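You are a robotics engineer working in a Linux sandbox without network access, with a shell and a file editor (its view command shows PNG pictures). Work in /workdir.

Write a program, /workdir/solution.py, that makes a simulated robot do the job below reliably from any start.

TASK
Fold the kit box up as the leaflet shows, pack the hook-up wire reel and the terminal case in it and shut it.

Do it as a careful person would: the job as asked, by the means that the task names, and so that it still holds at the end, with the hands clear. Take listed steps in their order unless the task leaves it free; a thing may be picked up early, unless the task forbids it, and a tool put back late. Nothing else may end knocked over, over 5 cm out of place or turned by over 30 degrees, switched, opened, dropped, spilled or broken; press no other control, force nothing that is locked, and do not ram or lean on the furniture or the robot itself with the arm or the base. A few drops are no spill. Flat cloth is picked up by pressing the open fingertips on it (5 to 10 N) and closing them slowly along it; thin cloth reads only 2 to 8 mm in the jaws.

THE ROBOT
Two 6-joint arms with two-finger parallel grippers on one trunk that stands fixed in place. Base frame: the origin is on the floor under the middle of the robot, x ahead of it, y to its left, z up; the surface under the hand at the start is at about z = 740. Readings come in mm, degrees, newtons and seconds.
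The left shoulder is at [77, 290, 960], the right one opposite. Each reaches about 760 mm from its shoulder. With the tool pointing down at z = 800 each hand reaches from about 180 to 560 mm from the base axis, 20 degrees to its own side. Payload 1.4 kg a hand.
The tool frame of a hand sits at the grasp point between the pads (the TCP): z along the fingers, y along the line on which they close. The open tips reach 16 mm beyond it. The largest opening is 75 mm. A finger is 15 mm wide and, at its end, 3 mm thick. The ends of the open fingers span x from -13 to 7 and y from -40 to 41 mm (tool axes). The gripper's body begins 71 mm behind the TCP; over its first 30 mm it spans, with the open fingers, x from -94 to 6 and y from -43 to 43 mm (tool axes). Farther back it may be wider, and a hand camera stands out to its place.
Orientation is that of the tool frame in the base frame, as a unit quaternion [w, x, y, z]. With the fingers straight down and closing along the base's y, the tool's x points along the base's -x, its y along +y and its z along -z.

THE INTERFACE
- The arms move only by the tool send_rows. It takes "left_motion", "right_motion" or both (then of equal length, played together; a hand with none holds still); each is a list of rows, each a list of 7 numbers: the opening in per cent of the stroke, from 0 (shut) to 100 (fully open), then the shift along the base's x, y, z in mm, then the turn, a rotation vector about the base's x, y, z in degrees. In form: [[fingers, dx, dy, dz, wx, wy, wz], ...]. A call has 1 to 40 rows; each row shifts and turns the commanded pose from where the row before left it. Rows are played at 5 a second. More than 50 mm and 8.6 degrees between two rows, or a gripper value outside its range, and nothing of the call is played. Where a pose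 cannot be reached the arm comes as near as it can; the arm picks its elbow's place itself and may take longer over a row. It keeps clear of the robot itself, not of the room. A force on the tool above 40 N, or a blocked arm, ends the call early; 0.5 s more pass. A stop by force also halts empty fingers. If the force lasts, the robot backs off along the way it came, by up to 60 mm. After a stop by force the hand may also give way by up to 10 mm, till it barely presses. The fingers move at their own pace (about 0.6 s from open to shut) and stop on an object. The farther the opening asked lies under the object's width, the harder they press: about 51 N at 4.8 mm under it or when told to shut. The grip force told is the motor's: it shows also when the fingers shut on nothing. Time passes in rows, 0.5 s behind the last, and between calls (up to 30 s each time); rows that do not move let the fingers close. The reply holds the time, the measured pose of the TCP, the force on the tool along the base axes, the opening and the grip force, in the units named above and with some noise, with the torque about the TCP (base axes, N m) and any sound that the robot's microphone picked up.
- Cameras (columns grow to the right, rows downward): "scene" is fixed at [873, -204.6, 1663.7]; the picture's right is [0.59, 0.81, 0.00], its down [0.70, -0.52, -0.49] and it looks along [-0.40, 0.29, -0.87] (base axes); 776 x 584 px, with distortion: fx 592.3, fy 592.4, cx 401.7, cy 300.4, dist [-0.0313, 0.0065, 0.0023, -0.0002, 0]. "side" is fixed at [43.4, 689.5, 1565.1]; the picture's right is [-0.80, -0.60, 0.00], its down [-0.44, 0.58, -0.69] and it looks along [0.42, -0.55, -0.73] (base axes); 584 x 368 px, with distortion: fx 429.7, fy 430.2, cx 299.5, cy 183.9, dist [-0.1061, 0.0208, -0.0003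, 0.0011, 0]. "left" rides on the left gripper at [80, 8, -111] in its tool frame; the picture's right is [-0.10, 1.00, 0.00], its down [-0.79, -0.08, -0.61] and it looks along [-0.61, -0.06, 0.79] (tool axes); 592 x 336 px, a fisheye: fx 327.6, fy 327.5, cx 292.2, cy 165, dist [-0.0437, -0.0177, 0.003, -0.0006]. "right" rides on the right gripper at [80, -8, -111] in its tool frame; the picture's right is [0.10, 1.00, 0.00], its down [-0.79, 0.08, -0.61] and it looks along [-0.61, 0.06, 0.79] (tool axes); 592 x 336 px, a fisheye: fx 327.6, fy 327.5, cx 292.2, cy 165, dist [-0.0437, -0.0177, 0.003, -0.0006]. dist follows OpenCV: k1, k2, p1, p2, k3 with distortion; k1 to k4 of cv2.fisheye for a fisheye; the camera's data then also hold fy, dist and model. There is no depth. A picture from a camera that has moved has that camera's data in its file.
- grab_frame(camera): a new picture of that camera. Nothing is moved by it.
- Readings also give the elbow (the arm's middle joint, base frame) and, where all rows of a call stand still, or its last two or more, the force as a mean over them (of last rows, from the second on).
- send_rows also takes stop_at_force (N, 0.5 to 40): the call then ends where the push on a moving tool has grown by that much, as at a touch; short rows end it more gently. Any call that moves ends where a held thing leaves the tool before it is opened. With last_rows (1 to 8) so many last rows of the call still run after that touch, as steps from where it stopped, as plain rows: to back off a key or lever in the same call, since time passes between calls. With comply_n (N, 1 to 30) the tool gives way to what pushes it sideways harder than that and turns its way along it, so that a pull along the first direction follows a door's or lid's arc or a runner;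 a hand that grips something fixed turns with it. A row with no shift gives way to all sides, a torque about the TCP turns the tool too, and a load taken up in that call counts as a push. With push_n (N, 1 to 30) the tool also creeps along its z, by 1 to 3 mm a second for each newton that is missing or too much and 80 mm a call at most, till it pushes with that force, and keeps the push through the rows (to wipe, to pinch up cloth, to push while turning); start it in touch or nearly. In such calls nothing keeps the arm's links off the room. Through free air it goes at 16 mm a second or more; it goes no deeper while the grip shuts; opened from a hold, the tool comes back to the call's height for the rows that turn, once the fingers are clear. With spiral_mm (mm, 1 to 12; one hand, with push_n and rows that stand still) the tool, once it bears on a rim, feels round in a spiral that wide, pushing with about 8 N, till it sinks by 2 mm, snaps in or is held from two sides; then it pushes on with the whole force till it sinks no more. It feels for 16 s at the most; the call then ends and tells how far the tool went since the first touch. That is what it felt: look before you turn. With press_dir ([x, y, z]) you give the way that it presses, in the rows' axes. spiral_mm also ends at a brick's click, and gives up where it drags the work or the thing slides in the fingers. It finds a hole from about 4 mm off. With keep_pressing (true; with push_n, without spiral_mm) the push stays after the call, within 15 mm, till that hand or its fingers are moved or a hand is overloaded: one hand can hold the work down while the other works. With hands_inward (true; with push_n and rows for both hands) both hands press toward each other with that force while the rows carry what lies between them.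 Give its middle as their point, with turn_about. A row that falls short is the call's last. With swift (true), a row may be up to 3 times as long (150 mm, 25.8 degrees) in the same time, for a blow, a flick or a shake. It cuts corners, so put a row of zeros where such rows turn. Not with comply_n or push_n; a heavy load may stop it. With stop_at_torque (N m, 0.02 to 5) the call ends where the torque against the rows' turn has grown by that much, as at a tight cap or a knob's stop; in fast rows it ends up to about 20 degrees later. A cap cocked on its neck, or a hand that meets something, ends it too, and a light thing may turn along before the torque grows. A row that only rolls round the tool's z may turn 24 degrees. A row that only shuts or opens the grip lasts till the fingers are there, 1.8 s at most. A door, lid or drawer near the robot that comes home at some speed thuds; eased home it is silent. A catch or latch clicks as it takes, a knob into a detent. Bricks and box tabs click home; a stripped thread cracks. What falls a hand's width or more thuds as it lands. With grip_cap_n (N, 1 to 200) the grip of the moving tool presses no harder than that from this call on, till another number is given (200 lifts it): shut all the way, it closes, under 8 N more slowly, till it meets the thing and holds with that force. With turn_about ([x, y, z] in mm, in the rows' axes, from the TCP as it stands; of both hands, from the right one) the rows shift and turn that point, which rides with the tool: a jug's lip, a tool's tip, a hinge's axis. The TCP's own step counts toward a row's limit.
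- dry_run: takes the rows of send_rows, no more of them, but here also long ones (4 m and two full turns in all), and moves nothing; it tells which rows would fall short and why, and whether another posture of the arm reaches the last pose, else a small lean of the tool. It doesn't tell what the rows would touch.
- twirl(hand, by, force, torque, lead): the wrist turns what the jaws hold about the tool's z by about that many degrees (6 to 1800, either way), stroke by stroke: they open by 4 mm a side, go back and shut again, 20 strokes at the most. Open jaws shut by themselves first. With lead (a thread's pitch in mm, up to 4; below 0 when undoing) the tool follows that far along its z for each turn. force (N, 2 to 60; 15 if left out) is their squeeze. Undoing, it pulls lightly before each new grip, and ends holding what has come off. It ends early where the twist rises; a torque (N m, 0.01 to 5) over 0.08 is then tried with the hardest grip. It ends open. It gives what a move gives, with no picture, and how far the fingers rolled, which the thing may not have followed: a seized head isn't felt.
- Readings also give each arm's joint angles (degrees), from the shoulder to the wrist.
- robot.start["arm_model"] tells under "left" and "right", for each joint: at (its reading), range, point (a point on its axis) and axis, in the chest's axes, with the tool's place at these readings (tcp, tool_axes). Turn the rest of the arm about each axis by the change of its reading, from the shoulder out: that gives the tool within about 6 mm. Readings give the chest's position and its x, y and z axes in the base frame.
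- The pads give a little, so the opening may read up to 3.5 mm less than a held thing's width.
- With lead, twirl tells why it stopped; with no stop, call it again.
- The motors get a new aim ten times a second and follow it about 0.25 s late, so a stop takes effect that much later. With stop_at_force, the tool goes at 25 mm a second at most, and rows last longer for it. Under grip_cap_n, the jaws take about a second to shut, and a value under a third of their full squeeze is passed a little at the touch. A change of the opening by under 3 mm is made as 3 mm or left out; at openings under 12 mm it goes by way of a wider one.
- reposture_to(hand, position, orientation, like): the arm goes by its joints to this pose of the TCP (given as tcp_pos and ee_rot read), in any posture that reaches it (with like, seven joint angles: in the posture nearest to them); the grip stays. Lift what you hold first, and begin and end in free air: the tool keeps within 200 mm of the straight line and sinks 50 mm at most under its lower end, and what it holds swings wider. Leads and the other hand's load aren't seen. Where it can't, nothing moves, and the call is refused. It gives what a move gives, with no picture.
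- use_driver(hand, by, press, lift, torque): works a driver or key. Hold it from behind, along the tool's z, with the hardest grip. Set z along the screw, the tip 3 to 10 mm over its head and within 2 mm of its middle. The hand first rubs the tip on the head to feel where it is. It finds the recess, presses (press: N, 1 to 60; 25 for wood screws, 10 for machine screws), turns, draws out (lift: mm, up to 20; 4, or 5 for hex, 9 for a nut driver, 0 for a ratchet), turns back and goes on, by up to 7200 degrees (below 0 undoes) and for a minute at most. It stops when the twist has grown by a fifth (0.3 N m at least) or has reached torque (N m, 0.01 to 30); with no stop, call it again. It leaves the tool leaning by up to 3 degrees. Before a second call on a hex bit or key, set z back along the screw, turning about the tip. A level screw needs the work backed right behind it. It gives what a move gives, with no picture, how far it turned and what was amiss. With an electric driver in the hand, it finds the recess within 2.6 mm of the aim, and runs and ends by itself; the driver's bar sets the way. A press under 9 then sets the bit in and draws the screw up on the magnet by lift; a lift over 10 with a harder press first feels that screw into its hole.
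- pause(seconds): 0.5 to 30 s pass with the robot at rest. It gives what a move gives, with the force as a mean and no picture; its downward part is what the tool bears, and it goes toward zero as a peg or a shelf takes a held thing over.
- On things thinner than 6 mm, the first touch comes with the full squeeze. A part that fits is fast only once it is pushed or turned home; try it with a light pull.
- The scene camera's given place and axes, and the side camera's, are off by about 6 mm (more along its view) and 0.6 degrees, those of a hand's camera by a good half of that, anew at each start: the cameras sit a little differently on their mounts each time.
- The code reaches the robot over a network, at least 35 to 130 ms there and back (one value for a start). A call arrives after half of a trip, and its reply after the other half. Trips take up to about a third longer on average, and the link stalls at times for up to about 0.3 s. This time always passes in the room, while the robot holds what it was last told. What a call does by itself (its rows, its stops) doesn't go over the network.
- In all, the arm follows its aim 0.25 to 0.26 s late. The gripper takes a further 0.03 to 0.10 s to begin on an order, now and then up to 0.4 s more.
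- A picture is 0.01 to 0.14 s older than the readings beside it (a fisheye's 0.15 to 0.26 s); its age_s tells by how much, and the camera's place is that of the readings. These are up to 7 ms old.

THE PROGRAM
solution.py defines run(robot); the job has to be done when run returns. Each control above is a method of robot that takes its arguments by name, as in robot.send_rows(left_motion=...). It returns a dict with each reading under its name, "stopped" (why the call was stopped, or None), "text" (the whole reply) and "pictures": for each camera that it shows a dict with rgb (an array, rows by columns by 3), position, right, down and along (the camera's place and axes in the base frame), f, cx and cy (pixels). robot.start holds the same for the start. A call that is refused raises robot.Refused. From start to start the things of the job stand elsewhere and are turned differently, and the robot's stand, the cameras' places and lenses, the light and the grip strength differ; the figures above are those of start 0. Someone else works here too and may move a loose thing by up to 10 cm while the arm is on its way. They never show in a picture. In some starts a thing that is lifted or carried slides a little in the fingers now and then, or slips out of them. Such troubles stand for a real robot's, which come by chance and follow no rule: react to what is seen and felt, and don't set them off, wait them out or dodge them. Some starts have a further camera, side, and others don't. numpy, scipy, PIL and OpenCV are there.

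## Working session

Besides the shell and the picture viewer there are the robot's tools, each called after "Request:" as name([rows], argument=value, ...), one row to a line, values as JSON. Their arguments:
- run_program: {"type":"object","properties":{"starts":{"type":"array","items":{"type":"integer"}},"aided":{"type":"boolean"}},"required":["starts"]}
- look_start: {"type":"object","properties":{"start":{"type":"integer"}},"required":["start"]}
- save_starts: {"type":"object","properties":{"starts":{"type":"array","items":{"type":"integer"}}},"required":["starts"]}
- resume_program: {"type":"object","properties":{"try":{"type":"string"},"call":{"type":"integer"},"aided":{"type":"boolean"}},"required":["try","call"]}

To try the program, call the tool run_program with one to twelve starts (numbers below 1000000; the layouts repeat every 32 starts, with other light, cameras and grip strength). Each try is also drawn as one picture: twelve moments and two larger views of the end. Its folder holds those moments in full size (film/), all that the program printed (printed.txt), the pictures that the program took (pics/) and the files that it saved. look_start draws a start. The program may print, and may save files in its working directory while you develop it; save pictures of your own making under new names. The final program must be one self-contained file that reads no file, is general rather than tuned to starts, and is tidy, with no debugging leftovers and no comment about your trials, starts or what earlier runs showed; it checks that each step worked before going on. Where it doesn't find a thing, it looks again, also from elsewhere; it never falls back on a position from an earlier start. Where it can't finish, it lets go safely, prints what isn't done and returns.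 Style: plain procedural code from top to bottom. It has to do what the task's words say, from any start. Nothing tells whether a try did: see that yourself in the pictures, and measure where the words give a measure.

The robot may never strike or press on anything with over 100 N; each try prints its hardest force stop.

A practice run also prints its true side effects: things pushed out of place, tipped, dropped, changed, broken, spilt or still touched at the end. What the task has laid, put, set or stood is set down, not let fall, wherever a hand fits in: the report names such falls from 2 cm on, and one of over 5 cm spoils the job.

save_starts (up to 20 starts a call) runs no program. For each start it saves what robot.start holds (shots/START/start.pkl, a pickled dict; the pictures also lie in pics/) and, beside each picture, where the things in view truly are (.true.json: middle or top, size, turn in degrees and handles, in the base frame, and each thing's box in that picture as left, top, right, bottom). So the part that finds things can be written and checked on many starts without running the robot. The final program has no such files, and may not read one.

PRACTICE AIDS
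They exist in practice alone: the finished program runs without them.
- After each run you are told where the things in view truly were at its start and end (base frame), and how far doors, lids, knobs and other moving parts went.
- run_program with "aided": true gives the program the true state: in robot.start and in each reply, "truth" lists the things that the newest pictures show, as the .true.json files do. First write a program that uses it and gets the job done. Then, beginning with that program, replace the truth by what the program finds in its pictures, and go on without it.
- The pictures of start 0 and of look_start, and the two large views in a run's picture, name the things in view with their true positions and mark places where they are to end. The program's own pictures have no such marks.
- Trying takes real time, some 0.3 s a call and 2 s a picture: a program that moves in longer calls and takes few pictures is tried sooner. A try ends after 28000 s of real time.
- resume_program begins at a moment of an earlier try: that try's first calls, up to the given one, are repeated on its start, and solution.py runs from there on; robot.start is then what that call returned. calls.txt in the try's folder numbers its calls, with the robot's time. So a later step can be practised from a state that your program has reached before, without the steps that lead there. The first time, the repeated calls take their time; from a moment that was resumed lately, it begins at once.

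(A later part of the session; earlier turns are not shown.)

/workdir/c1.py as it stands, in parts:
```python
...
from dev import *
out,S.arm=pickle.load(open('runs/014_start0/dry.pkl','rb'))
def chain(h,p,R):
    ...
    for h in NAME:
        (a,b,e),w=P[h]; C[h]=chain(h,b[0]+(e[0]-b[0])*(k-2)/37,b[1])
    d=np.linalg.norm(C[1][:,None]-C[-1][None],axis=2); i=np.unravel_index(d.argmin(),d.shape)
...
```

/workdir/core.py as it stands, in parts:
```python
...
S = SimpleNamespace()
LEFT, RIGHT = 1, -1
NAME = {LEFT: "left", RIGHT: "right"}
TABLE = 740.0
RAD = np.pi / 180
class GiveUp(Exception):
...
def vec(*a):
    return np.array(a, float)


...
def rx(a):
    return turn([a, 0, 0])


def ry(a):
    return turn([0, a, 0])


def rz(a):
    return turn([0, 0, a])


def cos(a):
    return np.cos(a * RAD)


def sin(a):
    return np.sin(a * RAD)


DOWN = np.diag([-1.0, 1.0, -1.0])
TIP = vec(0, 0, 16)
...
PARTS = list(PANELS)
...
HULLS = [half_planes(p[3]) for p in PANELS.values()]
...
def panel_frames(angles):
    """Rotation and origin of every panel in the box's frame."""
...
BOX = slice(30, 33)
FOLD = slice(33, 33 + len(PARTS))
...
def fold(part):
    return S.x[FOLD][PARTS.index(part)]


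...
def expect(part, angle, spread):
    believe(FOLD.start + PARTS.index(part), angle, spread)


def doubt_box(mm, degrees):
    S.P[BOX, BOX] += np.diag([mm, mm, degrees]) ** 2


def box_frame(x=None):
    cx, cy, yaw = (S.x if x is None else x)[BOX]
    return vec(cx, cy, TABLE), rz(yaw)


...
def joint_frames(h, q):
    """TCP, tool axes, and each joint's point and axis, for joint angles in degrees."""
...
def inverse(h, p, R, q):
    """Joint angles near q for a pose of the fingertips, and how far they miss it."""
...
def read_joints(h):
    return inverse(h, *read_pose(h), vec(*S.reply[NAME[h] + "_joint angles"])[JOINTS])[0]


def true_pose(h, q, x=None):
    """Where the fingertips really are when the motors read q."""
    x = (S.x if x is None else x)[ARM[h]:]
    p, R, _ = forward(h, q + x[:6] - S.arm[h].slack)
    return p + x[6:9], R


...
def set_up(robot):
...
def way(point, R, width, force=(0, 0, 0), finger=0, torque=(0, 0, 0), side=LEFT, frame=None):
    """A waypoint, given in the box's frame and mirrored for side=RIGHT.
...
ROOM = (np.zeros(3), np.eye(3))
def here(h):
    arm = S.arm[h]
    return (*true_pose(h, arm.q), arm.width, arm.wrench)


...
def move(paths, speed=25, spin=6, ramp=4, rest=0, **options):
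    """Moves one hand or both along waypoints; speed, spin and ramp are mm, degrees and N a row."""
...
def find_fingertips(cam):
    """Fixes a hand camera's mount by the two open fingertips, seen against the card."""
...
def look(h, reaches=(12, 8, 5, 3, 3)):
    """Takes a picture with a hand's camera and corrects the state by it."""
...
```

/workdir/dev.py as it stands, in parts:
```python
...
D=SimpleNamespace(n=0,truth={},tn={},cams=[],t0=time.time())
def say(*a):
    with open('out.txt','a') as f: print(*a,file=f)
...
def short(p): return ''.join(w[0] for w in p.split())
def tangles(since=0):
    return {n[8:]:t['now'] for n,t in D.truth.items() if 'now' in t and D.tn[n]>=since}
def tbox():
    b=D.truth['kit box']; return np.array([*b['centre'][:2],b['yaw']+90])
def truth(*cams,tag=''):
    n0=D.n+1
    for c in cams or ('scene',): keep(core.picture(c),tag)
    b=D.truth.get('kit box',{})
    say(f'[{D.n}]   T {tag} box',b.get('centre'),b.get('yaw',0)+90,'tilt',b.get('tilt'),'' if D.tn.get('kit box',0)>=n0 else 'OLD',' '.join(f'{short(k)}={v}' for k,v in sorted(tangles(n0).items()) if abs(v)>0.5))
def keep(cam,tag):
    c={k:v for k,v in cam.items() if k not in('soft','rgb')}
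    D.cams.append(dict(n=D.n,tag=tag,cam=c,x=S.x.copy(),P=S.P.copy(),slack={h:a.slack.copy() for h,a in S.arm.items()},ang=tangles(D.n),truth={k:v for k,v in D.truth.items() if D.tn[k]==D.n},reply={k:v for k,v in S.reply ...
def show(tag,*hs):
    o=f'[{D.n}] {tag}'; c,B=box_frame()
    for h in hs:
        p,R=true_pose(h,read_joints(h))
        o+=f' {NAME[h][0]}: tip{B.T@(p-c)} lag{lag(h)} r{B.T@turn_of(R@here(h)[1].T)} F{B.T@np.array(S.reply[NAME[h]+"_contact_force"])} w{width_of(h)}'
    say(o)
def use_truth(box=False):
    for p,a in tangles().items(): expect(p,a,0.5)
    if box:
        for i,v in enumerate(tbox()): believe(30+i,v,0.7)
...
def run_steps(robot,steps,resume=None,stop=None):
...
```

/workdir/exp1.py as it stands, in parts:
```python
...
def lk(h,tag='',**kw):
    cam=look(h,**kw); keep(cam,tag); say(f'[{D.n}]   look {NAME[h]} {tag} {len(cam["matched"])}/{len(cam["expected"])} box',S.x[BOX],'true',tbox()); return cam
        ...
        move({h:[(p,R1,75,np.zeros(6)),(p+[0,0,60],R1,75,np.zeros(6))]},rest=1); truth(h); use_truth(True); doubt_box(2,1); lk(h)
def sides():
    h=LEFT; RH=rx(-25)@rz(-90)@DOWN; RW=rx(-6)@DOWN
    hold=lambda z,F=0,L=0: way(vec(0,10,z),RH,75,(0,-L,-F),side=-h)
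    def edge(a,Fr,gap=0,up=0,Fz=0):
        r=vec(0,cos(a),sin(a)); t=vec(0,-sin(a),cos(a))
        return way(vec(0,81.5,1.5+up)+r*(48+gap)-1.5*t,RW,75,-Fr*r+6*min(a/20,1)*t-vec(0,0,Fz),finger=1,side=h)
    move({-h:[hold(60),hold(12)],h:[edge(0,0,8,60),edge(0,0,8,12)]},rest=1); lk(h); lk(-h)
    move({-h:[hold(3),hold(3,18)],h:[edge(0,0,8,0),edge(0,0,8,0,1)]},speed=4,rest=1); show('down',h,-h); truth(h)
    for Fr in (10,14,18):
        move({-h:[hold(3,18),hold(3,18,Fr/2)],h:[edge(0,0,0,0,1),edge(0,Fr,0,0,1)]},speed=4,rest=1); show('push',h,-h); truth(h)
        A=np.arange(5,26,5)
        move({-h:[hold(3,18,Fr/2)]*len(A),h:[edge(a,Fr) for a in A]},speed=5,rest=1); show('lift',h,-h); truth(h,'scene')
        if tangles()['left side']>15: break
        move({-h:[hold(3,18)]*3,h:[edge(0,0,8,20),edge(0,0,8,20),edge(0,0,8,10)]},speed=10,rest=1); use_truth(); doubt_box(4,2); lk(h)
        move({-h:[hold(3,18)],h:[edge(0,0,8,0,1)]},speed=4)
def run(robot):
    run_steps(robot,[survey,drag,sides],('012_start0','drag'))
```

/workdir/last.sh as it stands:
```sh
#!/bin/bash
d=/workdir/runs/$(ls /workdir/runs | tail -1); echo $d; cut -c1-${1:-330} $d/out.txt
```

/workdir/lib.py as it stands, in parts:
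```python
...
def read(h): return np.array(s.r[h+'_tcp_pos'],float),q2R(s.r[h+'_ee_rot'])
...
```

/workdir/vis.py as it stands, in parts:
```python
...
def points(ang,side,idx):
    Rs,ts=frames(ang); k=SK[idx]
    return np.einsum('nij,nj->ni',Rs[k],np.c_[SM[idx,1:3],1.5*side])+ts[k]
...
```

```bash
cd /workdir; python3 - <<'E'
import pickle,collections,re
out,_=pickle.load(open('runs/015_start0/dry.pkl','rb'))
print(''.join('X' if 'other' in t else 'b' if 'body' in t else '.' for _,t in out))
print(collections.Counter(len(re.search(r'row ([\d, ]+)',t).group(1).split(',')) for _,t in out if 'other arm' in t))
print(collections.Counter(re.search(r'by ([\d.]+)',t).group(1) for _,t in out if 'other arm' in t))
E
sed -i 's/014_start0/015_start0/; s/else 39/else 19/; s|(k-2)/37|(k-2)/15|' c1.py; python3 c1.py | sed -n 31,35p
```

```text
..XX..XX....XX..XXX...X.X..XbXXX.X...Xb.X.X.X...X.X...X...X...X..X.XXXb..XXX....b.XX..X...XX..X...XX.XXbX..XXX.X....X.XXXX.XX....X.....X..X....Xb.X...XX.....X...X.XX..X.X...X.X...XX.X.XX.X.bXXX..XX....bX...X.X.X...bX.X.....XX......XX..XXXX...XXX.XXX.XXXXX......X..XX..XX..X.XX.X..X.XXX..XXX...XX..XX.X.X......X........bX.XX..X...X.......X......X..X.XXXXX...X...X.X.X.X..X......X.XXXX......X......XX..X..X.XX...XX.b....bX.......X...XX.....X..X....X.X.......XX.X.X..XX.XX........X....X..X..XX..X.X.XXX..X.XX..XX....X.X.XX..X.X..X.X....X....XX.XX...X....X.....XXXX....XXX....XX..XX...X........XX..X..XX....bX...XbXXbX..X..X..X.........XX.X....X..XX..XX.....X.XXXX..XXb....bX....XX.X..XX.X.XX.XXX...X.X.X
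Counter({3: 168, 2: 69, 1: 22, 6: 1, 5: 1, 4: 1})
Counter({'5.0': 51, '10.0': 37, '9.0': 31, '4.0': 31, '6.0': 30, '11.0': 23, '8.0': 22, '7.0': 20, '12.0': 14, '13.0': 3})
[[  2.3  12.2  11.5]
 [ 15.9  30.9  30.6]
 [ 28.   59.1  68.6]
 [ 40.5  86.  100.9]]
[[ 156.1  266.3 1211. ]
```

```bash
cd /workdir
python3 - <<'E'
s=open('exp1.py').read()
i=s.index('def sides')
s=s[:i]+'''def sides():
    h=LEFT; RH=rx(-38)@DOWN; RW=rx(-4)@DOWN
    hold=lambda z,F=0,L=0: way(vec(25,10,z),RH,0,(0,-L,-F),side=-h)
    def edge(a,Fr,gap=0,up=0,Fz=0):
        r=vec(0,cos(a),sin(a)); t=vec(0,-sin(a),cos(a))
        return way(vec(-20,81.5,1.5+up)+r*(48+gap)-1.5*t,RW,75,-Fr*r+6*min(a/20,1)*t-vec(0,0,Fz),finger=1,side=h)
    move({-h:[hold(60),hold(14)],h:[edge(0,0,8,60),edge(0,0,8,12)]},rest=1); lk(h)
    move({-h:[hold(5),hold(5,18)],h:[edge(0,0,8,0),edge(0,0,8,0,1)]},speed=4,rest=1); show('down',h,-h); truth(h)
    for Fr in (8,12):
        move({h:[edge(0,0,0,0,1),edge(0,Fr,0,0,1)]},speed=4,rest=1); show('push',h,-h); truth(h)
        for A in (6,12,18,24,30):
            move({h:[edge(A,Fr)]},speed=5); show(f'lift {A}',h); truth(h)
            if tangles()['left side']<A/4: break
        else: break
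        move({h:[edge(0,0,8,30),edge(0,0,8,10)]},speed=10,rest=1); use_truth(); doubt_box(4,2); lk(h)
        move({h:[edge(0,0,8,0,1)]},speed=4)
def run(robot):
    run_steps(robot,[survey,drag,sides],('012_start0','drag'))
'''
open('solution.py','w').write(s)
E
```

```text
(no output)
```

Request:
resume_program(try="012_start0", call=53, aided=true)

```text
start 0: the program ran to its end; ended at 86 s after 29 calls; force stops 0; side effects: kb is still touched; kb left side is still touched; picture: runs/016_start0/film.png
truly, at the start (base frame, mm): kit box middle [400.0, -46.0, 741.0], turned -103.0 degrees; hook-up wire reel middle [387.0, -248.0, 749.0], turned -128.0 degrees; kit box inside top [401.0, -46.0, 743.0], turned -103.0 degrees; terminal case middle [378.0, 189.0, 749.0], turned -97.0 degrees; kit box right front ear middle [287.0, -129.0, 741.0], turned to -0.0 degrees (shut 90.0, open 0.0); kit box left front ear middle [333.0, 77.0, 741.0], turned to -0.0 degrees (shut 90.0, open 0.0); kit box right side middle [377.0, -149.0, 741.0], turned to -0.0 degrees (shut 90.0, open 0.0); kit box front wall middle [311.0, -26.0, 741.0], turned to -0.0 degrees (shut 90.0, open 0.0); kit box wall top middle [284.0, -20.0, 741.0], turned to -0.0 degrees (shut 90.0, open 0.0); kit box inner wall middle [258.0, -14.0, 741.0], turned to 0.0 degrees (shut 90.0, open 0.0); kit box left side middle [423.0, 57.0, 741.0], turned to -0.0 degrees (shut 90.0, open 0.0); kit box right back ear middle [465.0, -169.0, 741.0], turned to 0.0 degrees (shut 90.0, open 0.0); kit box back wall middle [488.0, -66.0, 741.0], turned to -0.0 degrees (shut 90.0, open 0.0); kit box left back ear middle [511.0, 37.0, 741.0], turned to 0.0 degrees (shut 90.0, open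 0.0); kit box right lid wing middle [554.0, -178.0, 741.0], turned to 0.0 degrees (shut 90.0, open 0.0); kit box lid middle [572.0, -84.0, 741.0], turned to -0.0 degrees (shut 90.0, open 0.0)
truly, at the end (base frame, mm): kit box middle [362.0, -41.0, 741.0], turned -101.0 degrees; hook-up wire reel middle [387.0, -248.0, 749.0], turned -128.0 degrees; kit box inside top [364.0, -41.0, 743.0], turned -101.0 degrees; terminal case middle [378.0, 189.0, 749.0], turned -97.0 degrees; kit box left side middle [379.0, 40.0, 766.0], turned to 86.8 degrees (shut 90.0, open 0.0); kit box back wall middle [451.0, -59.0, 741.0], turned to 0.1 degrees (shut 90.0, open 0.0); kit box left front ear middle [288.0, 59.0, 765.0], turned to 0.1 degrees (shut 90.0, open 0.0); kit box right side middle [341.0, -144.0, 742.0], turned to 0.2 degrees (shut 90.0, open 0.0); kit box front wall middle [273.0, -23.0, 742.0], turned to 0.0 degrees (shut 90.0, open 0.0); kit box right back ear middle [430.0, -162.0, 742.0], turned to 0.1 degrees (shut 90.0, open 0.0); kit box left back ear middle [467.0, 23.0, 765.0], turned to 0.1 degrees (shut 90.0, open 0.0); kit box wall top middle [247.0, -18.0, 742.0], turned to -0.0 degrees (shut 90.0, open 0.0); kit box right front ear middle [251.0, -126.0, 742.0], turned to 0.2 degrees (shut 90.0, open 0.0); kit box inner wall middle [220.0, -12.0, 742.0], turned to -0.0 degrees (shut 90.0, open 0.0); kit box lid middle [535.0, -76.0, 742.0], turned to -0.0 degrees (shut 90.0, open 0.0); kit box right lid wing middle [519.0, -169.0, 742.0], turned to 0.0 degrees (shut 90.0, open 0.0)
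truly, parts that move: kit box right front ear turns from 90 (shut) to 0 (open) degrees: -0 at the start, -0 to 0.2 on the way, 0.2 at the end; kit box left front ear turns from 90 (shut) to 0 (open) degrees: -0 at the start, -0 to 0.1 on the way, 0.1 at the end; kit box right side turns from 90 (shut) to 0 (open) degrees: -0 at the start, -0 to 0.2 on the way, 0.2 at the end; kit box front wall turns from 90 (shut) to 0 (open) degrees: -0 at the start, -0 to -0 on the way, 0 at the end; kit box wall top turns from 90 (shut) to 0 (open) degrees: -0 at the start, -0 to -0 on the way, -0 at the end; kit box inner wall turns from 90 (shut) to 0 (open) degrees: 0 at the start, 0 to 0 on the way, -0 at the end; kit box left side turns from 90 (shut) to 0 (open) degrees: -0 at the start, -0 to 86.8 on the way, 86.8 at the end; kit box right back ear turns from 90 (shut) to 0 (open) degrees: 0 at the start, 0 to 0.1 on the way, 0.1 at the end
```

```bash
cd /workdir; ./last.sh
```

```text
/workdir/runs/016_start0
[55]   look left  186/306 box [361.9 -40.8 -11.3] true [362. -40. -12.]
[56] down l: tip[-20.1  99.5   1.8] lag[-0.1 -0.5 -0.8] r[-0.2  0.1  0.2] F[1.7 1.  4.5] w75.0 r: tip[ 23.3 -13.3   2.6] lag[-1.7 -3.3 -2.4] r[-0.2  0.4 -0.1] F[-0.3 -2.7 22.1] w0.0
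[57]   T  box [362.0, -40.0, 741.0] -12.0 tilt 0  
[58] push l: tip[-21.4  92.2   2.5] lag[-1.4  0.1 -0.1] r[0.1 0.8 0.6] F[-1.8 10.6  0.7] w75.0 r: tip[ 23.1 -13.4   2.7] lag[-1.9 -3.4 -2.3] r[ 0.1  0.4 -0.2] F[ 0.5 -1.8 22.1] w0.0
[59]   T  box [362.0, -40.0, 741.0] -12.0 tilt 0  
[60] lift 6 l: tip[-20.8  91.7   5.2] lag[-0.8 -0.3 -2.4] r[0.2 0.6 0.6] F[ 0.1  7.9 -1.9] w75.0
[61]   T  box [362.0, -40.0, 741.0] -11.0 tilt 0  ls=2.2
[62] lift 12 l: tip[-20.9  91.3  12.4] lag[-0.9 -0.  -0.3] r[0.1 0.5 0.5] F[-0.2  9.7 -3.2] w75.0
[63]   T  box [362.0, -41.0, 741.0] -11.0 tilt 0  ls=10.8
[64] lift 18 l: tip[-20.9  90.   18.6] lag[-0.9 -0.2  1.1] r[0.1 0.3 0.3] F[-2.1  9.5 -2.5] w75.0
[65]   T  box [362.0, -41.0, 741.0] -11.0 tilt 0  ls=18.0
[66] lift 24 l: tip[-15.6  43.5  32. ] lag[  4.4 -45.1   9.8] r[-8.  -1.5 -1.5] F[ 0.6 -1.2 -1.2] w75.0
[67]   T  box [362.0, -41.0, 741.0] -11.0 tilt 0  ls=5.6
[69]   look left  184/302 box [361.5 -40.2 -11.4] true [362. -41. -11.]
[71] push l: tip[-23.4  91.1   3.8] lag[-3.4 -1.   1.2] r[-0.3  0.9  0.6] F[-1.9 12.4  1.6] w75.0 r: tip[ 23.6 -13.9   2.7] lag[-1.9 -3.5 -2.4] r[ 0.3  0.6 -0.3] F[ 0.  -3.2 22. ] w0.0
[72]   T  box [362.0, -41.0, 741.0] -11.0 tilt 0  ls=5.6
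[73] lift 6 l: tip[-22.2  90.1   9.9] lag[-2.2 -1.9  2.3] r[-0.2  0.8  0.8] F[ 1.  11.9  0.5] w75.0
[74]   T  box [362.0, -41.0, 741.0] -11.0 tilt 0  ls=12.1
[75] lift 12 l: tip[-22.6  88.9  15.2] lag[-2.6 -2.5  2.6] r[-0.2  0.7  0.5] F[-0.2 11.9  0.7] w75.0
[76]   T  box [362.0, -41.0, 741.0] -11.0 tilt 0  ls=19.2
[77] lift 18 l: tip[-22.8  85.9  23.8] lag[-2.8 -4.3  6.3] r[-0.4  0.4  0.2] F[-1.1 11.7  0.5] w75.0
[78]   T  box [362.0, -41.0, 741.0] -11.0 tilt 0  ls=30.2
[79] lift 24 l: tip[-22.6  82.   29.5] lag[-2.6 -6.5  7.3] r[-0.8  0.5  0.2] F[-0.8 12.1  3.6] w75.0
[80]   T  box [362.0, -41.0, 741.0] -11.0 tilt 0  ls=38.7
[81] lift 30 l: tip[-19.4  52.9  40.2] lag[  0.6 -33.5  13.4] r[-5.5 -0.6 -0.5] F[-2.7  6.2  3.8] w75.0
[82]   T  box [362.0, -41.0, 741.0] -11.0 tilt 0  ls=85.4
== checkpoint sides call 82 t=86.0 cpu=1
```

```bash
cd /workdir; cat > clear.py <<'E'
from core import *
from scipy.spatial import cKDTree
def grid(x,y,z,s=8):
    g=[np.linspace(a,b,max(2,int((b-a)/s)+1)) for a,b in (x,y,z)]; P=np.stack(np.meshgrid(*g),-1).reshape(-1,3)
    on=np.any([np.isclose(P[:,i],a)|np.isclose(P[:,i],b) for i,(a,b) in enumerate((x,y,z))],0); return P[on]
def finger(w):
    P=[]
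    for d in np.arange(0,88,4.):
        lo=max(-94,-5.5-0.76*d); th=3+0.28*d
        for x in np.linspace(lo,6,max(2,int((6-lo)/6))):
            t=3+(th-3)*min(1,(x-lo)/25)
            for sg in (1,-1): P+=[(x,sg*w/2,16-d),(x,sg*min(w/2+t,max(43,w/2+12)),16-d)]
    return np.array(P)
BODY=grid((-94,6),(-43,43),(-101,-71))
def cloud(h,q,w,pose=None):
    t,R,P,A=joint_frames(h,q)
    L=[(finger(w),0,0),(BODY,0,1),(np.array([(-44,0,z) for z in (-115,-130,-150)]),33,2),(np.array([(80,8*h,-111)])+np.outer([0,8],[.61,0,-.79]),20,3),(np.linspace((0,0,-140),(80,8*h,-125),10),6,4)]
    out=[np.c_[X@R.T+t,np.full(len(X),r),np.full(len(X),k)] for X,r,k in L]
    for a,b,r,k in ((P[5],P[4],36,5),(P[4],P[3],38,6),(P[3],P[2],36,7)):
        X=np.linspace(a,b,8 if k<7 else 20); out.append(np.c_[X,np.full(len(X),r),np.full(len(X),k)])
    for i,k in ((3,6),(4,5)):
        X=P[i]+np.outer([-15,15],A[i]); out.append(np.c_[X,np.full(2,36),np.full(2,k)])
    return np.vstack(out)
PART=['finger','body','motor','cam','stick','w5','w4','fore']
def gap(A,B):
    best=(1e9,)
    for k in np.unique(B[:,4]):
        b=B[B[:,4]==k]; d,_=cKDTree(b[:,:3]).query(A[:,:3]); d=d-A[:,3]-b[0,3]; i=d.argmin()
        best=min(best,(round(d[i]),PART[int(A[i,4])],PART[int(k)]))
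    return best
if __name__=='__main__':
    import pickle,re,collections
    G=collections.defaultdict(list)
    for run,n in (('014',37),('015',15)):
        out,S.arm=pickle.load(open(f'runs/{run}_start0/dry.pkl','rb'))
        for P,t in out:
            if 'other arm' not in t: continue
            k=int(re.search(r'row (\d+)',t).group(1)); C={}
            for h in NAME:
                (a,b,e),w=P[h]; C[h]=cloud(h,inverse(h,b[0]+(e[0]-b[0])*(k-2.4)/n,b[1],S.arm[h].q)[0],w)
            g=gap(C[1],C[-1]); G[tuple(sorted(g[1:]))].append(g[0])
    for k,v in sorted(G.items()): print(k,len(v),np.percentile(v,[0,25,50,75,100]))
E
python3 clear.py
```

```text
('body', 'body') 46 [ 0.  1.  2.  4. 30.]
('body', 'cam') 13 [-16. -13. -12.  -9.  -2.]
('body', 'finger') 26 [ 0.    1.    2.    3.75 23.  ]
('body', 'motor') 48 [-26.   -13.25  -7.    -2.     1.  ]
('body', 'stick') 2 [-5.  -4.5 -4.  -3.5 -3. ]
('body', 'w4') 3 [-31.  -27.  -23.   -2.5  18. ]
('body', 'w5') 60 [-35.    -6.25  -2.5    2.25  38.  ]
('cam', 'cam') 4 [-10.    -7.75  -4.5   -1.25   1.  ]
('cam', 'finger') 6 [-18. -14.  -9.  -4.  -1.]
('cam', 'motor') 10 [-37.   -32.5  -22.5  -19.75 -12.  ]
('cam', 'stick') 4 [-24.   -18.75 -15.   -11.    -5.  ]
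('cam', 'w4') 2 [-18.  -17.5 -17.  -16.5 -16. ]
('cam', 'w5') 27 [-25.  -17.5 -10.   -1.   11. ]
('finger', 'finger') 9 [1. 1. 1. 2. 8.]
('finger', 'motor') 9 [-24. -12.  -7.  -3.  -1.]
('fore', 'w4') 5 [-29. -27. -17.   4.   8.]
('fore', 'w5') 3 [-12.   -3.    6.   10.5  15. ]
('motor', 'stick') 4 [-26.   -25.25 -22.   -19.   -19.  ]
('motor', 'w5') 4 [ 1.   1.   9.  17.5 19. ]
('stick', 'w5') 2 [-14. -13. -12. -11. -10.]
('w4', 'w5') 27 [-24.   -5.5  -3.    3.5  10. ]
('w5', 'w5') 39 [-23.   0.   8.  12.  22.]
```

```bash
cd /workdir; cat > task.py <<'E'
from core import *

BENCH = vec(360, 0, 0)
WIDE = (30, 20, 12, 8, 5, 3, 3)
SPRING = 20


def part(side, name):
    return f"{NAME[side]} {name}"


def lean(out=0, back=0, roll=0):
    """Tool axes for the left hand: its top leans out to its own side and back toward the robot,
    and its body is rolled toward the other hand."""
    return rx(-out) @ ry(-back) @ rz(-roll) @ DOWN


def corner_drop(R, width=0):
    """How far the lowest corner of the fingertips lies under their middle."""
    return 5.5 * abs(R[2, 0]) + (width / 2 + 3) * abs(R[2, 1])


def park(h):
    return way(vec(280, 300, 930), DOWN, 75, side=h, frame=ROOM)


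def raised(h, mm):
    p, R, width, _ = here(h)
    return p + [0, 0, mm], R, width, np.zeros(6)


def relax(h):
    """A waypoint where the hand really is, without any push."""
    return (*true_pose(h, read_joints(h)), S.arm[h].width, np.zeros(6))


def survey():
    for h in (LEFT, RIGHT):
        move({-h: [park(-h)], h: [way(vec(0, 0, 150), lean(back=10), 75, side=h)]}, speed=35, rest=1)
        find_fingertips(look(h, WIDE))
        for p, R in (((-30, 40, 90), lean(20, 0, 80)), ((20, -10, 70), lean(0, 25, -20)), ((-40, 0, 70), lean(25, 10, 30))):
            move({h: [way(vec(*p), R, 75, side=h)]}, speed=35, spin=8, rest=1)
            find_fingertips(look(h))


def centre_blank():
    """Slides the blank under two fingertips to where both hands reach all of it."""
    def finger(h, spot, height, force=(0, 0, 0)):
        away = spot - S.arm[h].points[0]
        R = rz(np.arctan2(away[1], away[0]) / RAD) @ lean(back=22)
        return way(spot + [0, 0, height + corner_drop(R)], R, 0, force, frame=ROOM)

    for _ in range(14):
        (origin, B), off = box_frame(), BENCH - S.x[BOX]
        if np.linalg.norm(off[:2]) < 6 and abs(off[2]) < 2:
            return
        grips = {h: vec(-35, 85 * h, 3) for h in NAME}
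        spots = {h: origin + B @ g for h, g in grips.items()}
        needs = {h: vec(*BENCH[:2], TABLE) + rz(BENCH[2]) @ g - spots[h] for h, g in grips.items()}
        share = min(1, 35 / max(np.linalg.norm(d) for d in needs.values()))
        off = off * share
        shifts = {h: origin + [*off[:2], 0] + rz(off[2]) @ B @ g - spots[h] for h, g in grips.items()}
        ends = {h: spots[h] + shifts[h] * 1.45 for h in NAME}
        pull = {h: 3.5 * shifts[h] / (np.linalg.norm(shifts[h]) + 2) - [0, 0, 6] for h in NAME}
        move({h: [finger(h, spots[h], 60), finger(h, spots[h], 10)] for h in NAME})
        move({h: [finger(h, spots[h], 0), finger(h, spots[h], 0, pull[h]), finger(h, ends[h], 0, pull[h]),
                  finger(h, ends[h], 0)] for h in NAME}, speed=6)
        move({h: [finger(h, ends[h], 90)] for h in NAME}, rest=1)
        S.x[BOX] += off
        doubt_box(8, 3)
        look(LEFT, WIDE)
        look(RIGHT)
    raise GiveUp("the blank doesn't slide into reach")


def press_base(h, u=0, v=5, force=18):
    """Holds the base down with the shut fingertips."""
    R = lean(out=28)
    spot = vec(u, v, 3 + corner_drop(R))
    move({h: [way(spot + [0, 0, 80], R, 0, side=h), way(spot + [0, 0, 10], R, 0, side=h)]})
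    move({h: [way(spot, R, 0, side=h), way(spot, R, 0, (0, 0, -force), side=h)]}, speed=5)


def lift_off(h):
    p, R, width, _ = here(h)
    move({h: [(p, R, width, np.zeros(6)), raised(h, 90)]})


def on_side(angle, r):
    """A point on the outer face of the left side, and the directions along it and across it."""
    radial, normal = vec(0, cos(angle), sin(angle)), vec(0, -sin(angle), cos(angle))
    return vec(0, 81.5, 1.5) + r * radial - 1.5 * normal, radial, normal


def prise_side(h):
    """Lifts a flat side by the friction of one pad on its edge, till its crease takes a set."""
    R = lean(out=4)

    def pad(angle, push=0, lift=0, gap=0, height=0):
        point, radial, normal = on_side(angle, 48 + gap)
        return way(point + [0, 0, height], R, 70, lift * normal - push * radial, finger=1, side=h)

    move({h: [pad(0, gap=8, height=70), pad(0, gap=8, height=14)]}, rest=1)
    look(h)
    move({h: [pad(0, 0, -2.5, gap=8), pad(0, 1, -2.5), pad(0, 11.5, -2), pad(7, 11.5, 2), pad(14, 11.5, 4), pad(21, 11.5, 6),
              pad(27, 11.5, 6), pad(33, 10.5, 6), pad(15, 4, 0), pad(12, gap=12)]}, speed=5)
    expect(part(h, "side"), 12, 6)
    move({h: [pad(12, gap=12, height=30)]}, rest=1)
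    look(h, WIDE)


def bend_side(h, goal):
    """Bends a side that stands clear of the table over to an angle."""
    R, start = lean(out=25), fold(part(h, "side"))
    slant = R[:, 2]
    depth = min(10, (on_side(start, 48)[0][2] - 2) / -slant[2])

    def pad(angle, load, gap=0):
        point, radial, normal = on_side(angle, 48)
        point = point + slant * depth if angle < 65 else on_side(angle, 48 - depth)[0]
        force = 0.29 * load * (normal - radial * max(0, 1 / np.tan((angle + 40) * RAD))) / (0.048 if angle < 65 else 0.04)
        return way(point + [0, gap, 0], R, 40, force, finger=1, side=h)

    move({h: [pad(start, 0, gap=15)]}, speed=10)
    arc = np.linspace(start, goal, int((goal - start) / 8) + 2)
    move({h: [pad(a, min(1, (a - start) / SPRING)) for a in arc]}, speed=7, rest=1)
    probe("over")
    move({h: [pad(goal - SPRING, 0), pad(goal - SPRING, 0, gap=15)]}, speed=8)
    expect(part(h, "side"), goal - SPRING, 6)


def view_side(h):
    move({h: [way(vec(0, 110, 80), lean(out=35, roll=80), 75, side=h)]}, spin=8, rest=1)
    doubt_box(2, 1)
    look(h, WIDE)


def fold_sides():
    for h in (LEFT, RIGHT):
        move({h: [way(vec(0, 130, 110), lean(out=4), 70, side=h)]})
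        press_base(-h)
        prise_side(h)
        bend_side(h, 108)
        view_side(h)
        lift_off(-h)


def push_ear(h, end, goal):
    """Swings the ear at the front (end=-1) or back (end=1) of a side inward."""
    R = lean(out=37, roll=90)
    name = part(h, "front ear" if end < 0 else "back ear")
    start, side = fold(name), fold(part(h, "side"))
    hinge = on_side(side, 33)[0] + [63.3 * end, -1.5, 0]

    def tip(angle, load, gap=0, height=0):
        radial, normal = vec(end * cos(angle), -sin(angle), 0), vec(-end * sin(angle), -cos(angle), 0)
        thick = 1.5 + 5.5 * abs(cos(angle)) + 7 * abs(sin(angle))
        return way(hinge + 42 * radial - (thick + gap) * normal + [0, 0, height], R, 0, 2.4 * load * normal, side=h)

    move({h: [tip(start, 0, 12, 50), tip(start, 0, 12)]}, speed=15)
    arc = np.linspace(start, goal, int((goal - start) / 10) + 2)
    move({h: [tip(a, min(1, (a - start) / SPRING)) for a in arc]}, speed=8, rest=1)
    probe("over")
    move({h: [tip(goal - SPRING, 0, 8), tip(goal - SPRING, 0, 8, 50)]}, speed=12, rest=1)
    expect(name, goal - SPRING, 6)


def fold_ears():
    for h in (RIGHT, LEFT):
        move({h: [way(vec(0, 130, 110), lean(out=37, roll=90), 0, side=h)]})
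        press_base(-h, force=12)
        for end in (-1, 1):
            push_ear(h, end, 105)
        view_side(h)
        lift_off(-h)


def probe(tag):
    pass
E
cat >> dev.py <<'E'
def hook(task):
    """logs every look; with D.fix the true crease angles replace the seen ones"""
    def lk(h,*a,**kw):
        x0,P0=S.x.copy(),S.P.copy(); cam=core.look(h,*a,**kw); keep(cam,'look'); D.cams[-1].update(x0=x0,P0=P0)
        T=tangles(D.n); sd=np.sqrt(np.diag(S.P))[FOLD]
        o=' '.join(f'{short(p)}={fold(p):.0f}~{sd[k]:.0f}/{T.get(p,"?")}' for k,p in enumerate(PARTS) if sd[k]>0.6 or abs(fold(p)-T.get(p,fold(p)))>1 or np.sqrt(np.diag(P0))[FOLD][k]>2)
        say(f'[{D.n}]   look {NAME[h][0]} {len(cam["matched"])}/{len(cam["expected"])} box',S.x[BOX],'err',S.x[BOX]-tbox() if D.tn.get('kit box')==D.n else '',o)
        if D.fix:
            for p,a in T.items():
                if abs(fold(p)-a)>1: expect(p,a,0.5)
        return cam
    def probe(tag): show(tag,LEFT,RIGHT); truth('scene',tag=tag)
    task.look=lk; task.probe=probe
D.fix=True
E
cat > fake.py <<'E'
"""offline check of reach and clearance: python3 fake.py first_step [last_step]"""
import sys,pickle,traceback,os
import core,task,clear
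from core import *
np.set_printoptions(precision=0,suppress=True,linewidth=200)
class Fake:
    start=pickle.load(open('/workdir/shots/0/start.pkl','rb'))
    def send_rows(s,**kw): return s.start
LOG=[]; CM={}
def install(verbose=True,offs=None):
    set_up(Fake()); S.x[BOX]=task.BENCH
    if offs is not None: S.x[:30]=offs
    core.read_joints=task.read_joints=lambda h: S.arm[h].q
    task.look=lambda *a,**k: None; task.find_fingertips=lambda c: True
    for h in NAME: CM[h]=S.arm[h].q
    rows0,move0=core.rows_to,core.move
    def rows(h,*a):
        r=rows0(h,*a); CM[h]=inverse(h,*S.arm[h].sent,S.arm[h].q)[0]; LOG.append((h,dict(CM),{k:(S.arm[k].q.copy(),S.arm[k].width) for k in NAME})); return r
    def move(paths,**kw):
        LOG.clear(); fr=sys._getframe(1); r=move0(paths,**kw); g=(999,); lim=(999,); low=(999,); box=(999,)
        o,B=box_frame(); Rs,ts=panel_frames(S.x[FOLD])
        for h,cm,tr in LOG[::-2]:
            C={k:clear.cloud(k,cm[k],tr[k][1]) for k in NAME}; g=min(g,clear.gap(C[1],C[-1]))
            m=np.minimum(cm[h]-S.arm[h].range[:,0],S.arm[h].range[:,1]-cm[h]); lim=min(lim,(round(m.min()),NAME[h][0],int(m.argmin())+1))
            T=clear.cloud(h,tr[h][0],tr[h][1]); T=T[T[:,4]>0]; z=T[:,2]-T[:,3]-TABLE; low=min(low,(round(z.min()),clear.PART[int(T[z.argmin(),4])]))
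            X=(T[:,:3]-o)@B
            for k,H in enumerate(HULLS):
                L=(X-ts[k])@Rs[k]; d=np.hypot(np.maximum((L[:,:2]@H[:,:2].T-H[:,2]).max(1),0),L[:,2])-T[:,3]-1.5
                box=min(box,(round(d.min()),clear.PART[int(T[d.argmin(),4])],PARTS[k]))
        if verbose=='all' or g[0]<45 or lim[0]<15 or low[0]<25 or box[0]<12: print(f'{fr.f_code.co_name}:{fr.f_lineno} gap',g,'lim',lim,'low',low,'box',box)
        return r
    core.rows_to=rows; task.move=move
STATE={'fold_ears':{'side':88},'roll_front':{'side':88,'ear':85},'raise_back':{'side':90,'front ear':90,'back ear':85,'front wall':90,'wall top':90,'inner wall':90}}
def preset(d):
    for k,a in d.items():
        for p in PARTS:
            if p==k or (p.endswith(k) and k in('side','ear','front ear','back ear','wing')): expect(p,a,1)
if __name__=='__main__':
    install('all' if os.environ.get('V') else True); preset(STATE.get(sys.argv[1],{}))
    task.move({h:[task.park(h)] for h in NAME})
    for n in sys.argv[1:]: getattr(task,n)()
E
python3 fake.py survey fold_sides fold_ears
cat > solution.py <<'E'
import sys; sys.path.insert(0,'/workdir')
from dev import *
import task
hook(task)
def seed(): use_truth(True)
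def run(robot):
    run_steps(robot,[seed,task.survey,task.centre_blank,task.fold_sides,task.fold_ears])
E
```

```text
prise_side:105 gap (22, 'finger', 'body') lim (52, 'l', 4) low (86, 'body') box (83, 'body', 'left side')
press_base:81 gap (104, 'body', 'finger') lim (65, 'l', 5) low (58, 'body') box (7, 'body', 'left side')
prise_side:105 gap (20, 'w5', 'finger') lim (52, 'r', 4) low (86, 'body') box (83, 'body', 'right side')
lift_off:86 gap (89, 'body', 'body') lim (55, 'l', 4) low (58, 'body') box (8, 'body', 'left side')
press_base:81 gap (136, 'body', 'finger') lim (65, 'l', 5) low (59, 'body') box (8, 'body', 'left side')
lift_off:86 gap (88, 'body', 'body') lim (55, 'l', 4) low (60, 'body') box (9, 'body', 'left side')
press_base:81 gap (136, 'finger', 'body') lim (65, 'r', 5) low (59, 'body') box (8, 'body', 'right side')
lift_off:86 gap (88, 'body', 'body') lim (55, 'r', 4) low (60, 'body') box (9, 'body', 'right side')
```

```bash
cd /workdir; cat > t1.py <<'E'
import fake,task,core
from core import *
fake.install('all'); mv=task.move
for name,R,w,u,v in (('r90',task.lean(38,0,90),0,0,5),('r90b',task.lean(38,0,90),0,0,15),('r45',task.lean(38,0,45),0,0,10),('r60',task.lean(40,0,60),0,0,10),('r120',task.lean(38,0,120),0,0,10),('back',task.lean(28,20,0),0,0,5),('u',task.lean(28,10,0),0,-30,5)):
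    print(name); fake.preset({'right side':90,'left side':0})
    import io,contextlib
    f=io.StringIO()
    with contextlib.redirect_stdout(f):
        mv({h:[task.park(h)] for h in NAME}); spot=vec(u,v,3+task.corner_drop(R))
        mv({-1:[way(spot,R,w,(0,0,-18),side=-1)]}); task.prise_side(1); task.bend_side(1,108)
    L=f.getvalue().split('\n'); print(L[1]);print(L[3]);print(L[6])
E
python3 t1.py
```

```text
r90
<module>:10 gap (305, 'finger', 'body') lim (25, 'r', 4) low (35, 'cam') box (23, 'body', 'right side')
prise_side:105 gap (6, 'finger', 'body') lim (52, 'l', 4) low (86, 'body') box (83, 'body', 'left side')
bend_side:126 gap (22, 'finger', 'body') lim (60, 'l', 5) low (71, 'body') box (77, 'body', 'left side')
r90b
<module>:10 gap (313, 'finger', 'body') lim (25, 'r', 4) low (35, 'cam') box (18, 'body', 'right side')
prise_side:105 gap (8, 'finger', 'body') lim (52, 'l', 4) low (86, 'body') box (83, 'body', 'left side')
bend_side:126 gap (29, 'finger', 'body') lim (60, 'l', 5) low (71, 'body') box (77, 'body', 'left side')
r45
<module>:10 gap (316, 'finger', 'body') lim (25, 'r', 4) low (47, 'cam') box (6, 'body', 'right side')
prise_side:105 gap (1, 'finger', 'body') lim (52, 'l', 4) low (86, 'body') box (83, 'body', 'left side')
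bend_side:126 gap (14, 'finger', 'body') lim (60, 'l', 5) low (71, 'body') box (77, 'body', 'left side')
r60
<module>:10 gap (309, 'finger', 'body') lim (25, 'r', 4) low (36, 'cam') box (6, 'body', 'right side')
prise_side:105 gap (8, 'finger', 'body') lim (52, 'l', 4) low (86, 'body') box (83, 'body', 'left side')
bend_side:126 gap (22, 'finger', 'body') lim (60, 'l', 5) low (71, 'body') box (77, 'body', 'left side')
r120
<module>:10 gap (313, 'finger', 'body') lim (25, 'r', 4) low (43, 'cam') box (7, 'body', 'right side')
prise_side:105 gap (23, 'finger', 'w5') lim (52, 'l', 4) low (86, 'body') box (83, 'body', 'left side')
bend_side:126 gap (54, 'finger', 'body') lim (60, 'l', 5) low (71, 'body') box (77, 'body', 'left side')
back
<module>:10 gap (320, 'finger', 'w5') lim (25, 'r', 4) low (53, 'body') box (3, 'body', 'right side')
prise_side:105 gap (25, 'finger', 'w5') lim (52, 'l', 4) low (86, 'body') box (83, 'body', 'left side')
bend_side:126 gap (59, 'finger', 'w5') lim (60, 'l', 5) low (71, 'body') box (77, 'body', 'left side')
u
<module>:10 gap (317, 'finger', 'w5') lim (25, 'r', 4) low (58, 'body') box (7, 'body', 'right side')
prise_side:105 gap (19, 'finger', 'w5') lim (52, 'l', 4) low (86, 'body') box (83, 'body', 'left side')
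bend_side:126 gap (54, 'finger', 'body') lim (60, 'l', 5) low (71, 'body') box (77, 'body', 'left side')
```

```bash
cd /workdir; sed -i 's/R = lean(out=4)/R = lean(out=8)/; s/R, 70, lift \* normal/R, 40, lift * normal/; s/lean(out=4), 70/lean(out=8), 40/; s/R = lean(out=28)/R = lean(out=25)/; s/def press_base(h, u=0, v=5/def press_base(h, u=0, v=3/' task.py; python3 fake.py fold_sides fold_ears
```

```text
prise_side:105 gap (42, 'finger', 'body') lim (55, 'l', 4) low (82, 'body') box (83, 'body', 'left side')
bend_side:126 gap (37, 'finger', 'body') lim (60, 'l', 5) low (71, 'body') box (77, 'body', 'left side')
prise_side:105 gap (43, 'body', 'finger') lim (55, 'r', 4) low (82, 'body') box (83, 'body', 'right side')
bend_side:126 gap (38, 'body', 'finger') lim (60, 'r', 5) low (71, 'body') box (77, 'body', 'right side')
push_ear:162 gap (42, 'w5', 'body') lim (50, 'r', 6) low (68, 'cam') box (50, 'body', 'right side')
push_ear:162 gap (42, 'body', 'w5') lim (50, 'l', 6) low (68, 'cam') box (50, 'body', 'left side')
```

Request:
run_program(starts=[0], aided=true)

```text
start 0: the program ran to its end; ended at 162 s after 89 calls; force stops 0; side effects: none; picture: runs/017_start0/film.png
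truly, at the start (base frame, mm): kit box middle [400.0, -46.0, 741.0], turned -103.0 degrees; hook-up wire reel middle [387.0, -248.0, 749.0], turned -128.0 degrees; kit box inside top [401.0, -46.0, 743.0], turned -103.0 degrees; terminal case middle [378.0, 189.0, 749.0], turned -97.0 degrees; kit box right front ear middle [287.0, -129.0, 741.0], turned to -0.0 degrees (shut 90.0, open 0.0); kit box left front ear middle [333.0, 77.0, 741.0], turned to -0.0 degrees (shut 90.0, open 0.0); kit box right side middle [377.0, -149.0, 741.0], turned to -0.0 degrees (shut 90.0, open 0.0); kit box front wall middle [311.0, -26.0, 741.0], turned to -0.0 degrees (shut 90.0, open 0.0); kit box wall top middle [284.0, -20.0, 741.0], turned to -0.0 degrees (shut 90.0, open 0.0); kit box inner wall middle [258.0, -14.0, 741.0], turned to 0.0 degrees (shut 90.0, open 0.0); kit box left side middle [423.0, 57.0, 741.0], turned to -0.0 degrees (shut 90.0, open 0.0); kit box right back ear middle [465.0, -169.0, 741.0], turned to 0.0 degrees (shut 90.0, open 0.0); kit box back wall middle [488.0, -66.0, 741.0], turned to -0.0 degrees (shut 90.0, open 0.0); kit box left back ear middle [511.0, 37.0, 741.0], turned to 0.0 degrees (shut 90.0, open 0.0); kit box right lid wing middle [554.0, -178.0, 741.0], turned to 0.0 degrees (shut 90.0, open 0.0); kit box lid middle [572.0, -84.0, 741.0], turned to -0.0 degrees (shut 90.0, open 0.0)
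truly, at the end (base frame, mm): kit box middle [369.0, 0.0, 741.0], turned -93.0 degrees; hook-up wire reel middle [387.0, -248.0, 749.0], turned -128.0 degrees; kit box inside top [371.0, -1.0, 743.0], turned -93.0 degrees; terminal case middle [378.0, 189.0, 749.0], turned -97.0 degrees; kit box left side middle [374.0, 99.0, 758.0], turned to 41.5 degrees (shut 90.0, open 0.0); kit box left back ear middle [444.0, 78.0, 777.0], turned to 72.5 degrees (shut 90.0, open 0.0); kit box left front ear middle [283.0, 97.0, 765.0], turned to 19.3 degrees (shut 90.0, open 0.0); kit box right side middle [364.0, -101.0, 756.0], turned to 36.9 degrees (shut 90.0, open 0.0); kit box right back ear middle [438.0, -90.0, 776.0], turned to 68.6 degrees (shut 90.0, open 0.0); kit box front wall middle [278.0, 4.0, 742.0], turned to 0.1 degrees (shut 90.0, open 0.0); kit box back wall middle [460.0, -5.0, 742.0], turned to 0.1 degrees (shut 90.0, open 0.0); kit box right front ear middle [273.0, -91.0, 763.0], turned to 18.8 degrees (shut 90.0, open 0.0); kit box wall top middle [251.0, 6.0, 742.0], turned to -0.0 degrees (shut 90.0, open 0.0); kit box inner wall middle [224.0, 7.0, 742.0], turned to -0.0 degrees (shut 90.0, open 0.0); kit box left lid wing middle [553.0, 85.0, 742.0], turned to 0.0 degrees (shut 90.0, open 0.0); kit box lid middle [545.0, -9.0, 742.0], turned to -0.1 degrees (shut 90.0, open 0.0)
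truly, parts that move: kit box right front ear turns from 90 (shut) to 0 (open) degrees: -0 at the start, -0 to 18.8 on the way, 18.8 at the end; kit box left front ear turns from 90 (shut) to 0 (open) degrees: -0 at the start, -0.3 to 19.3 on the way, 19.3 at the end; kit box right side turns from 90 (shut) to 0 (open) degrees: -0 at the start, -0 to 46.5 on the way, 36.9 at the end; kit box front wall turns from 90 (shut) to 0 (open) degrees: -0 at the start, -0 to 0.1 on the way, 0.1 at the end; kit box wall top turns from 90 (shut) to 0 (open) degrees: -0 at the start, -0 to -0 on the way, -0 at the end; kit box inner wall turns from 90 (shut) to 0 (open) degrees: 0 at the start, 0 to 0 on the way, -0 at the end; kit box left side turns from 90 (shut) to 0 (open) degrees: -0 at the start, -0 to 47.2 on the way, 41.5 at the end; kit box right back ear turns from 90 (shut) to 0 (open) degrees: 0 at the start, 0 to 140.6 on the way, 68.6 at the end
```

```bash
cd /workdir; ./last.sh
```

```text
/workdir/runs/017_start0
== checkpoint seed call 0 t=0.0 cpu=1
[2]   look l 195/249 box [400. -46. -13.] err [-0.  0.  0.] 
[4]   look l 268/316 box [400.  -46.  -12.7] err [-0.   0.   0.3] 
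[6]   look l 204/254 box [400.  -46.  -12.9] err [-0.   0.   0.1] 
[8]   look l 288/330 box [400.  -46.  -12.7] err [-0.   0.   0.3] 
[10]   look r 228/246 box [400.1 -46.  -12.8] err [0.1 0.  0.2] 
[12]   look r 261/300 box [400.1 -46.  -12.6] err [0.1 0.  0.4] 
[14]   look r 201/254 box [400.1 -46.  -12.4] err [0.1 0.  0.6] 
[16]   look r 286/325 box [400.1 -46.  -12.4] err [0.1 0.  0.6] 
== checkpoint survey call 16 t=23.4 cpu=2
[20]   look l 321/384 box [388.1 -27.   -8. ] err [ 1.1  1.  -0. ] 
[21]   look r 296/364 box [387.5 -28.3  -8. ] err [ 0.5 -0.3 -0. ] 
[25]   look l 320/387 box [373.4 -10.1  -3.6] err [0.4 0.9 0.4] 
[26]   look r 294/364 box [372.9 -10.6  -3.6] err [-0.1  0.4  0.4] 
[30]   look l 308/376 box [363.9  -1.6  -1.5] err [-0.1  0.4  0.5] 
[31]   look r 297/365 box [363.8  -1.8  -1.5] err [-0.2  0.2  0.5] 
== checkpoint centre_blank call 31 t=46.1 cpu=3
[36]   look l 202/321 box [363.2  -1.9  -1.5] err [-0.8  0.1  0.5] 
[39]   look l 199/332 box [363.1  -1.9  -1.5] err [-0.9  0.1  0.5] ls=9~1/8.6
[41] over l: tip[ 5.8 23.1 58. ] lag[  5.8 -28.6   7.4] r[-5.1 -2.  -1.5] F[-2.2  1.  -0.5] w40.0 r: tip[-1.2 -4.2  3.7] lag[-1.8 -1.3 -0.7] r[ 0.5  0.7 -0.2] F[-0.1 -1.9 23.1] w0.0
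[42]   T over box [364.0, -2.0, 741.0] -2.0 tilt 0  ls=47.2
[45]   look l 232/414 box [363.   -1.8  -1.6] err [-1.   0.2  0.4] ls=93~1/47.2
[51]   look r 181/312 box [362.8  -1.9  -1.5] err [-1.2  0.1  0.5] 
[54]   look r 179/323 box [362.9  -1.8  -1.5] err [-1.1 -0.8  0.5] rs=9~1/9.1
[56] over l: tip[-1.5  3.1  2.2] lag[-1.5  0.1 -2.1] r[0.4 0.1 0.2] F[ 0.6  0.7 22. ] w0.0 r: tip[  3.5 -22.1  58. ] lag[ 3.5 29.8  8.1] r[ 5.5 -1.6  1.4] F[-1.1 -0.7 -0.2] w39.7
[57]   T over box [364.0, -1.0, 741.0] -2.0 tilt 0  ls=47.2 rs=46.5
[60]   look r 217/414 box [363.6  -2.1  -1.3] err [-0.4 -1.1  0.7] rs=88~1/46.5
== checkpoint fold_sides call 61 t=103.6 cpu=4
[66] over l: tip[1.4 6.2 2.5] lag[ 1.4  3.2 -1.7] r[ 0.7 -0.1  0.7] F[ 0.6  2.7 16. ] w0.0 r: tip[-115.3 -117.3    4. ] lag[-53.5 -56.6 -20.4] r[-12.4  11.1  -2.8] F[ -8.5 -10.4   9.6] w0.0
[67]   T over box [367.0, 2.0, 741.0] -4.0 tilt 0  ls=47.1 rfe=1.0 rs=14.8
[70] over l: tip[1.5 6.9 2.3] lag[ 1.5  3.9 -1.9] r[0.8 0.1 0.8] F[ 0.4  3.  16.1] w0.0 r: tip[ 50.7 -65.2  18.9] lag[-11.1  -4.4  -5.5] r[-1.   2.5 -0.2] F[1.9 0.8 0.6] w0.0
[71]   T over box [367.0, 3.0, 741.0] -5.0 tilt 0  ls=47.0 rbe=140.6 rfe=18.8 rs=45.0
[74]   look r 290/438 box [366.7   2.   -4.7] err [-0.3 -1.   0.3] rs=46~0/42.6 rfe=91~1/18.8 rbe=82~1/71.7
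[80] over l: tip[-113.1  124.9    3.2] lag[-51.3  64.4 -21.5] r[15.  10.5  3.8] F[-8.  10.2  6.8] w0.0 r: tip[ 2.8 -4.2  4.8] lag[ 2.8 -1.2  0.6] r[-0.2 -0.8 -0.5] F[ 0.7 -3.2 18.4] w0.0
[81]   T over box [369.0, 1.0, 741.0] -4.0 tilt 0  ls=16.2 rbe=69.4 rfe=18.8 rs=38.3
[84] over l: tip[48.1 63.9 18.6] lag[-13.6   3.4  -6.1] r[1.1 2.5 0.4] F[ 2.  -0.9 -0.7] w0.0 r: tip[ 3.3 -5.6  5. ] lag[ 3.3 -2.6  0.7] r[-0.4 -0.8 -0.4] F[ 0.5 -2.6 17.5] w0.0
[85]   T over box [369.0, -1.0, 741.0] -3.0 tilt 0  lbe=142.5 lfe=19.3 ls=44.8 rbe=68.8 rfe=18.8 rs=37.0
[88]   look l 260/423 box [369.    0.4  -2.8] err [0.  0.4 0.2] ls=46~0/41.5 rs=42~0/36.9 lfe=92~1/19.3 lbe=81~1/72.5 rbe=72~0/68.7
== checkpoint fold_ears call 89 t=161.6 cpu=5
```

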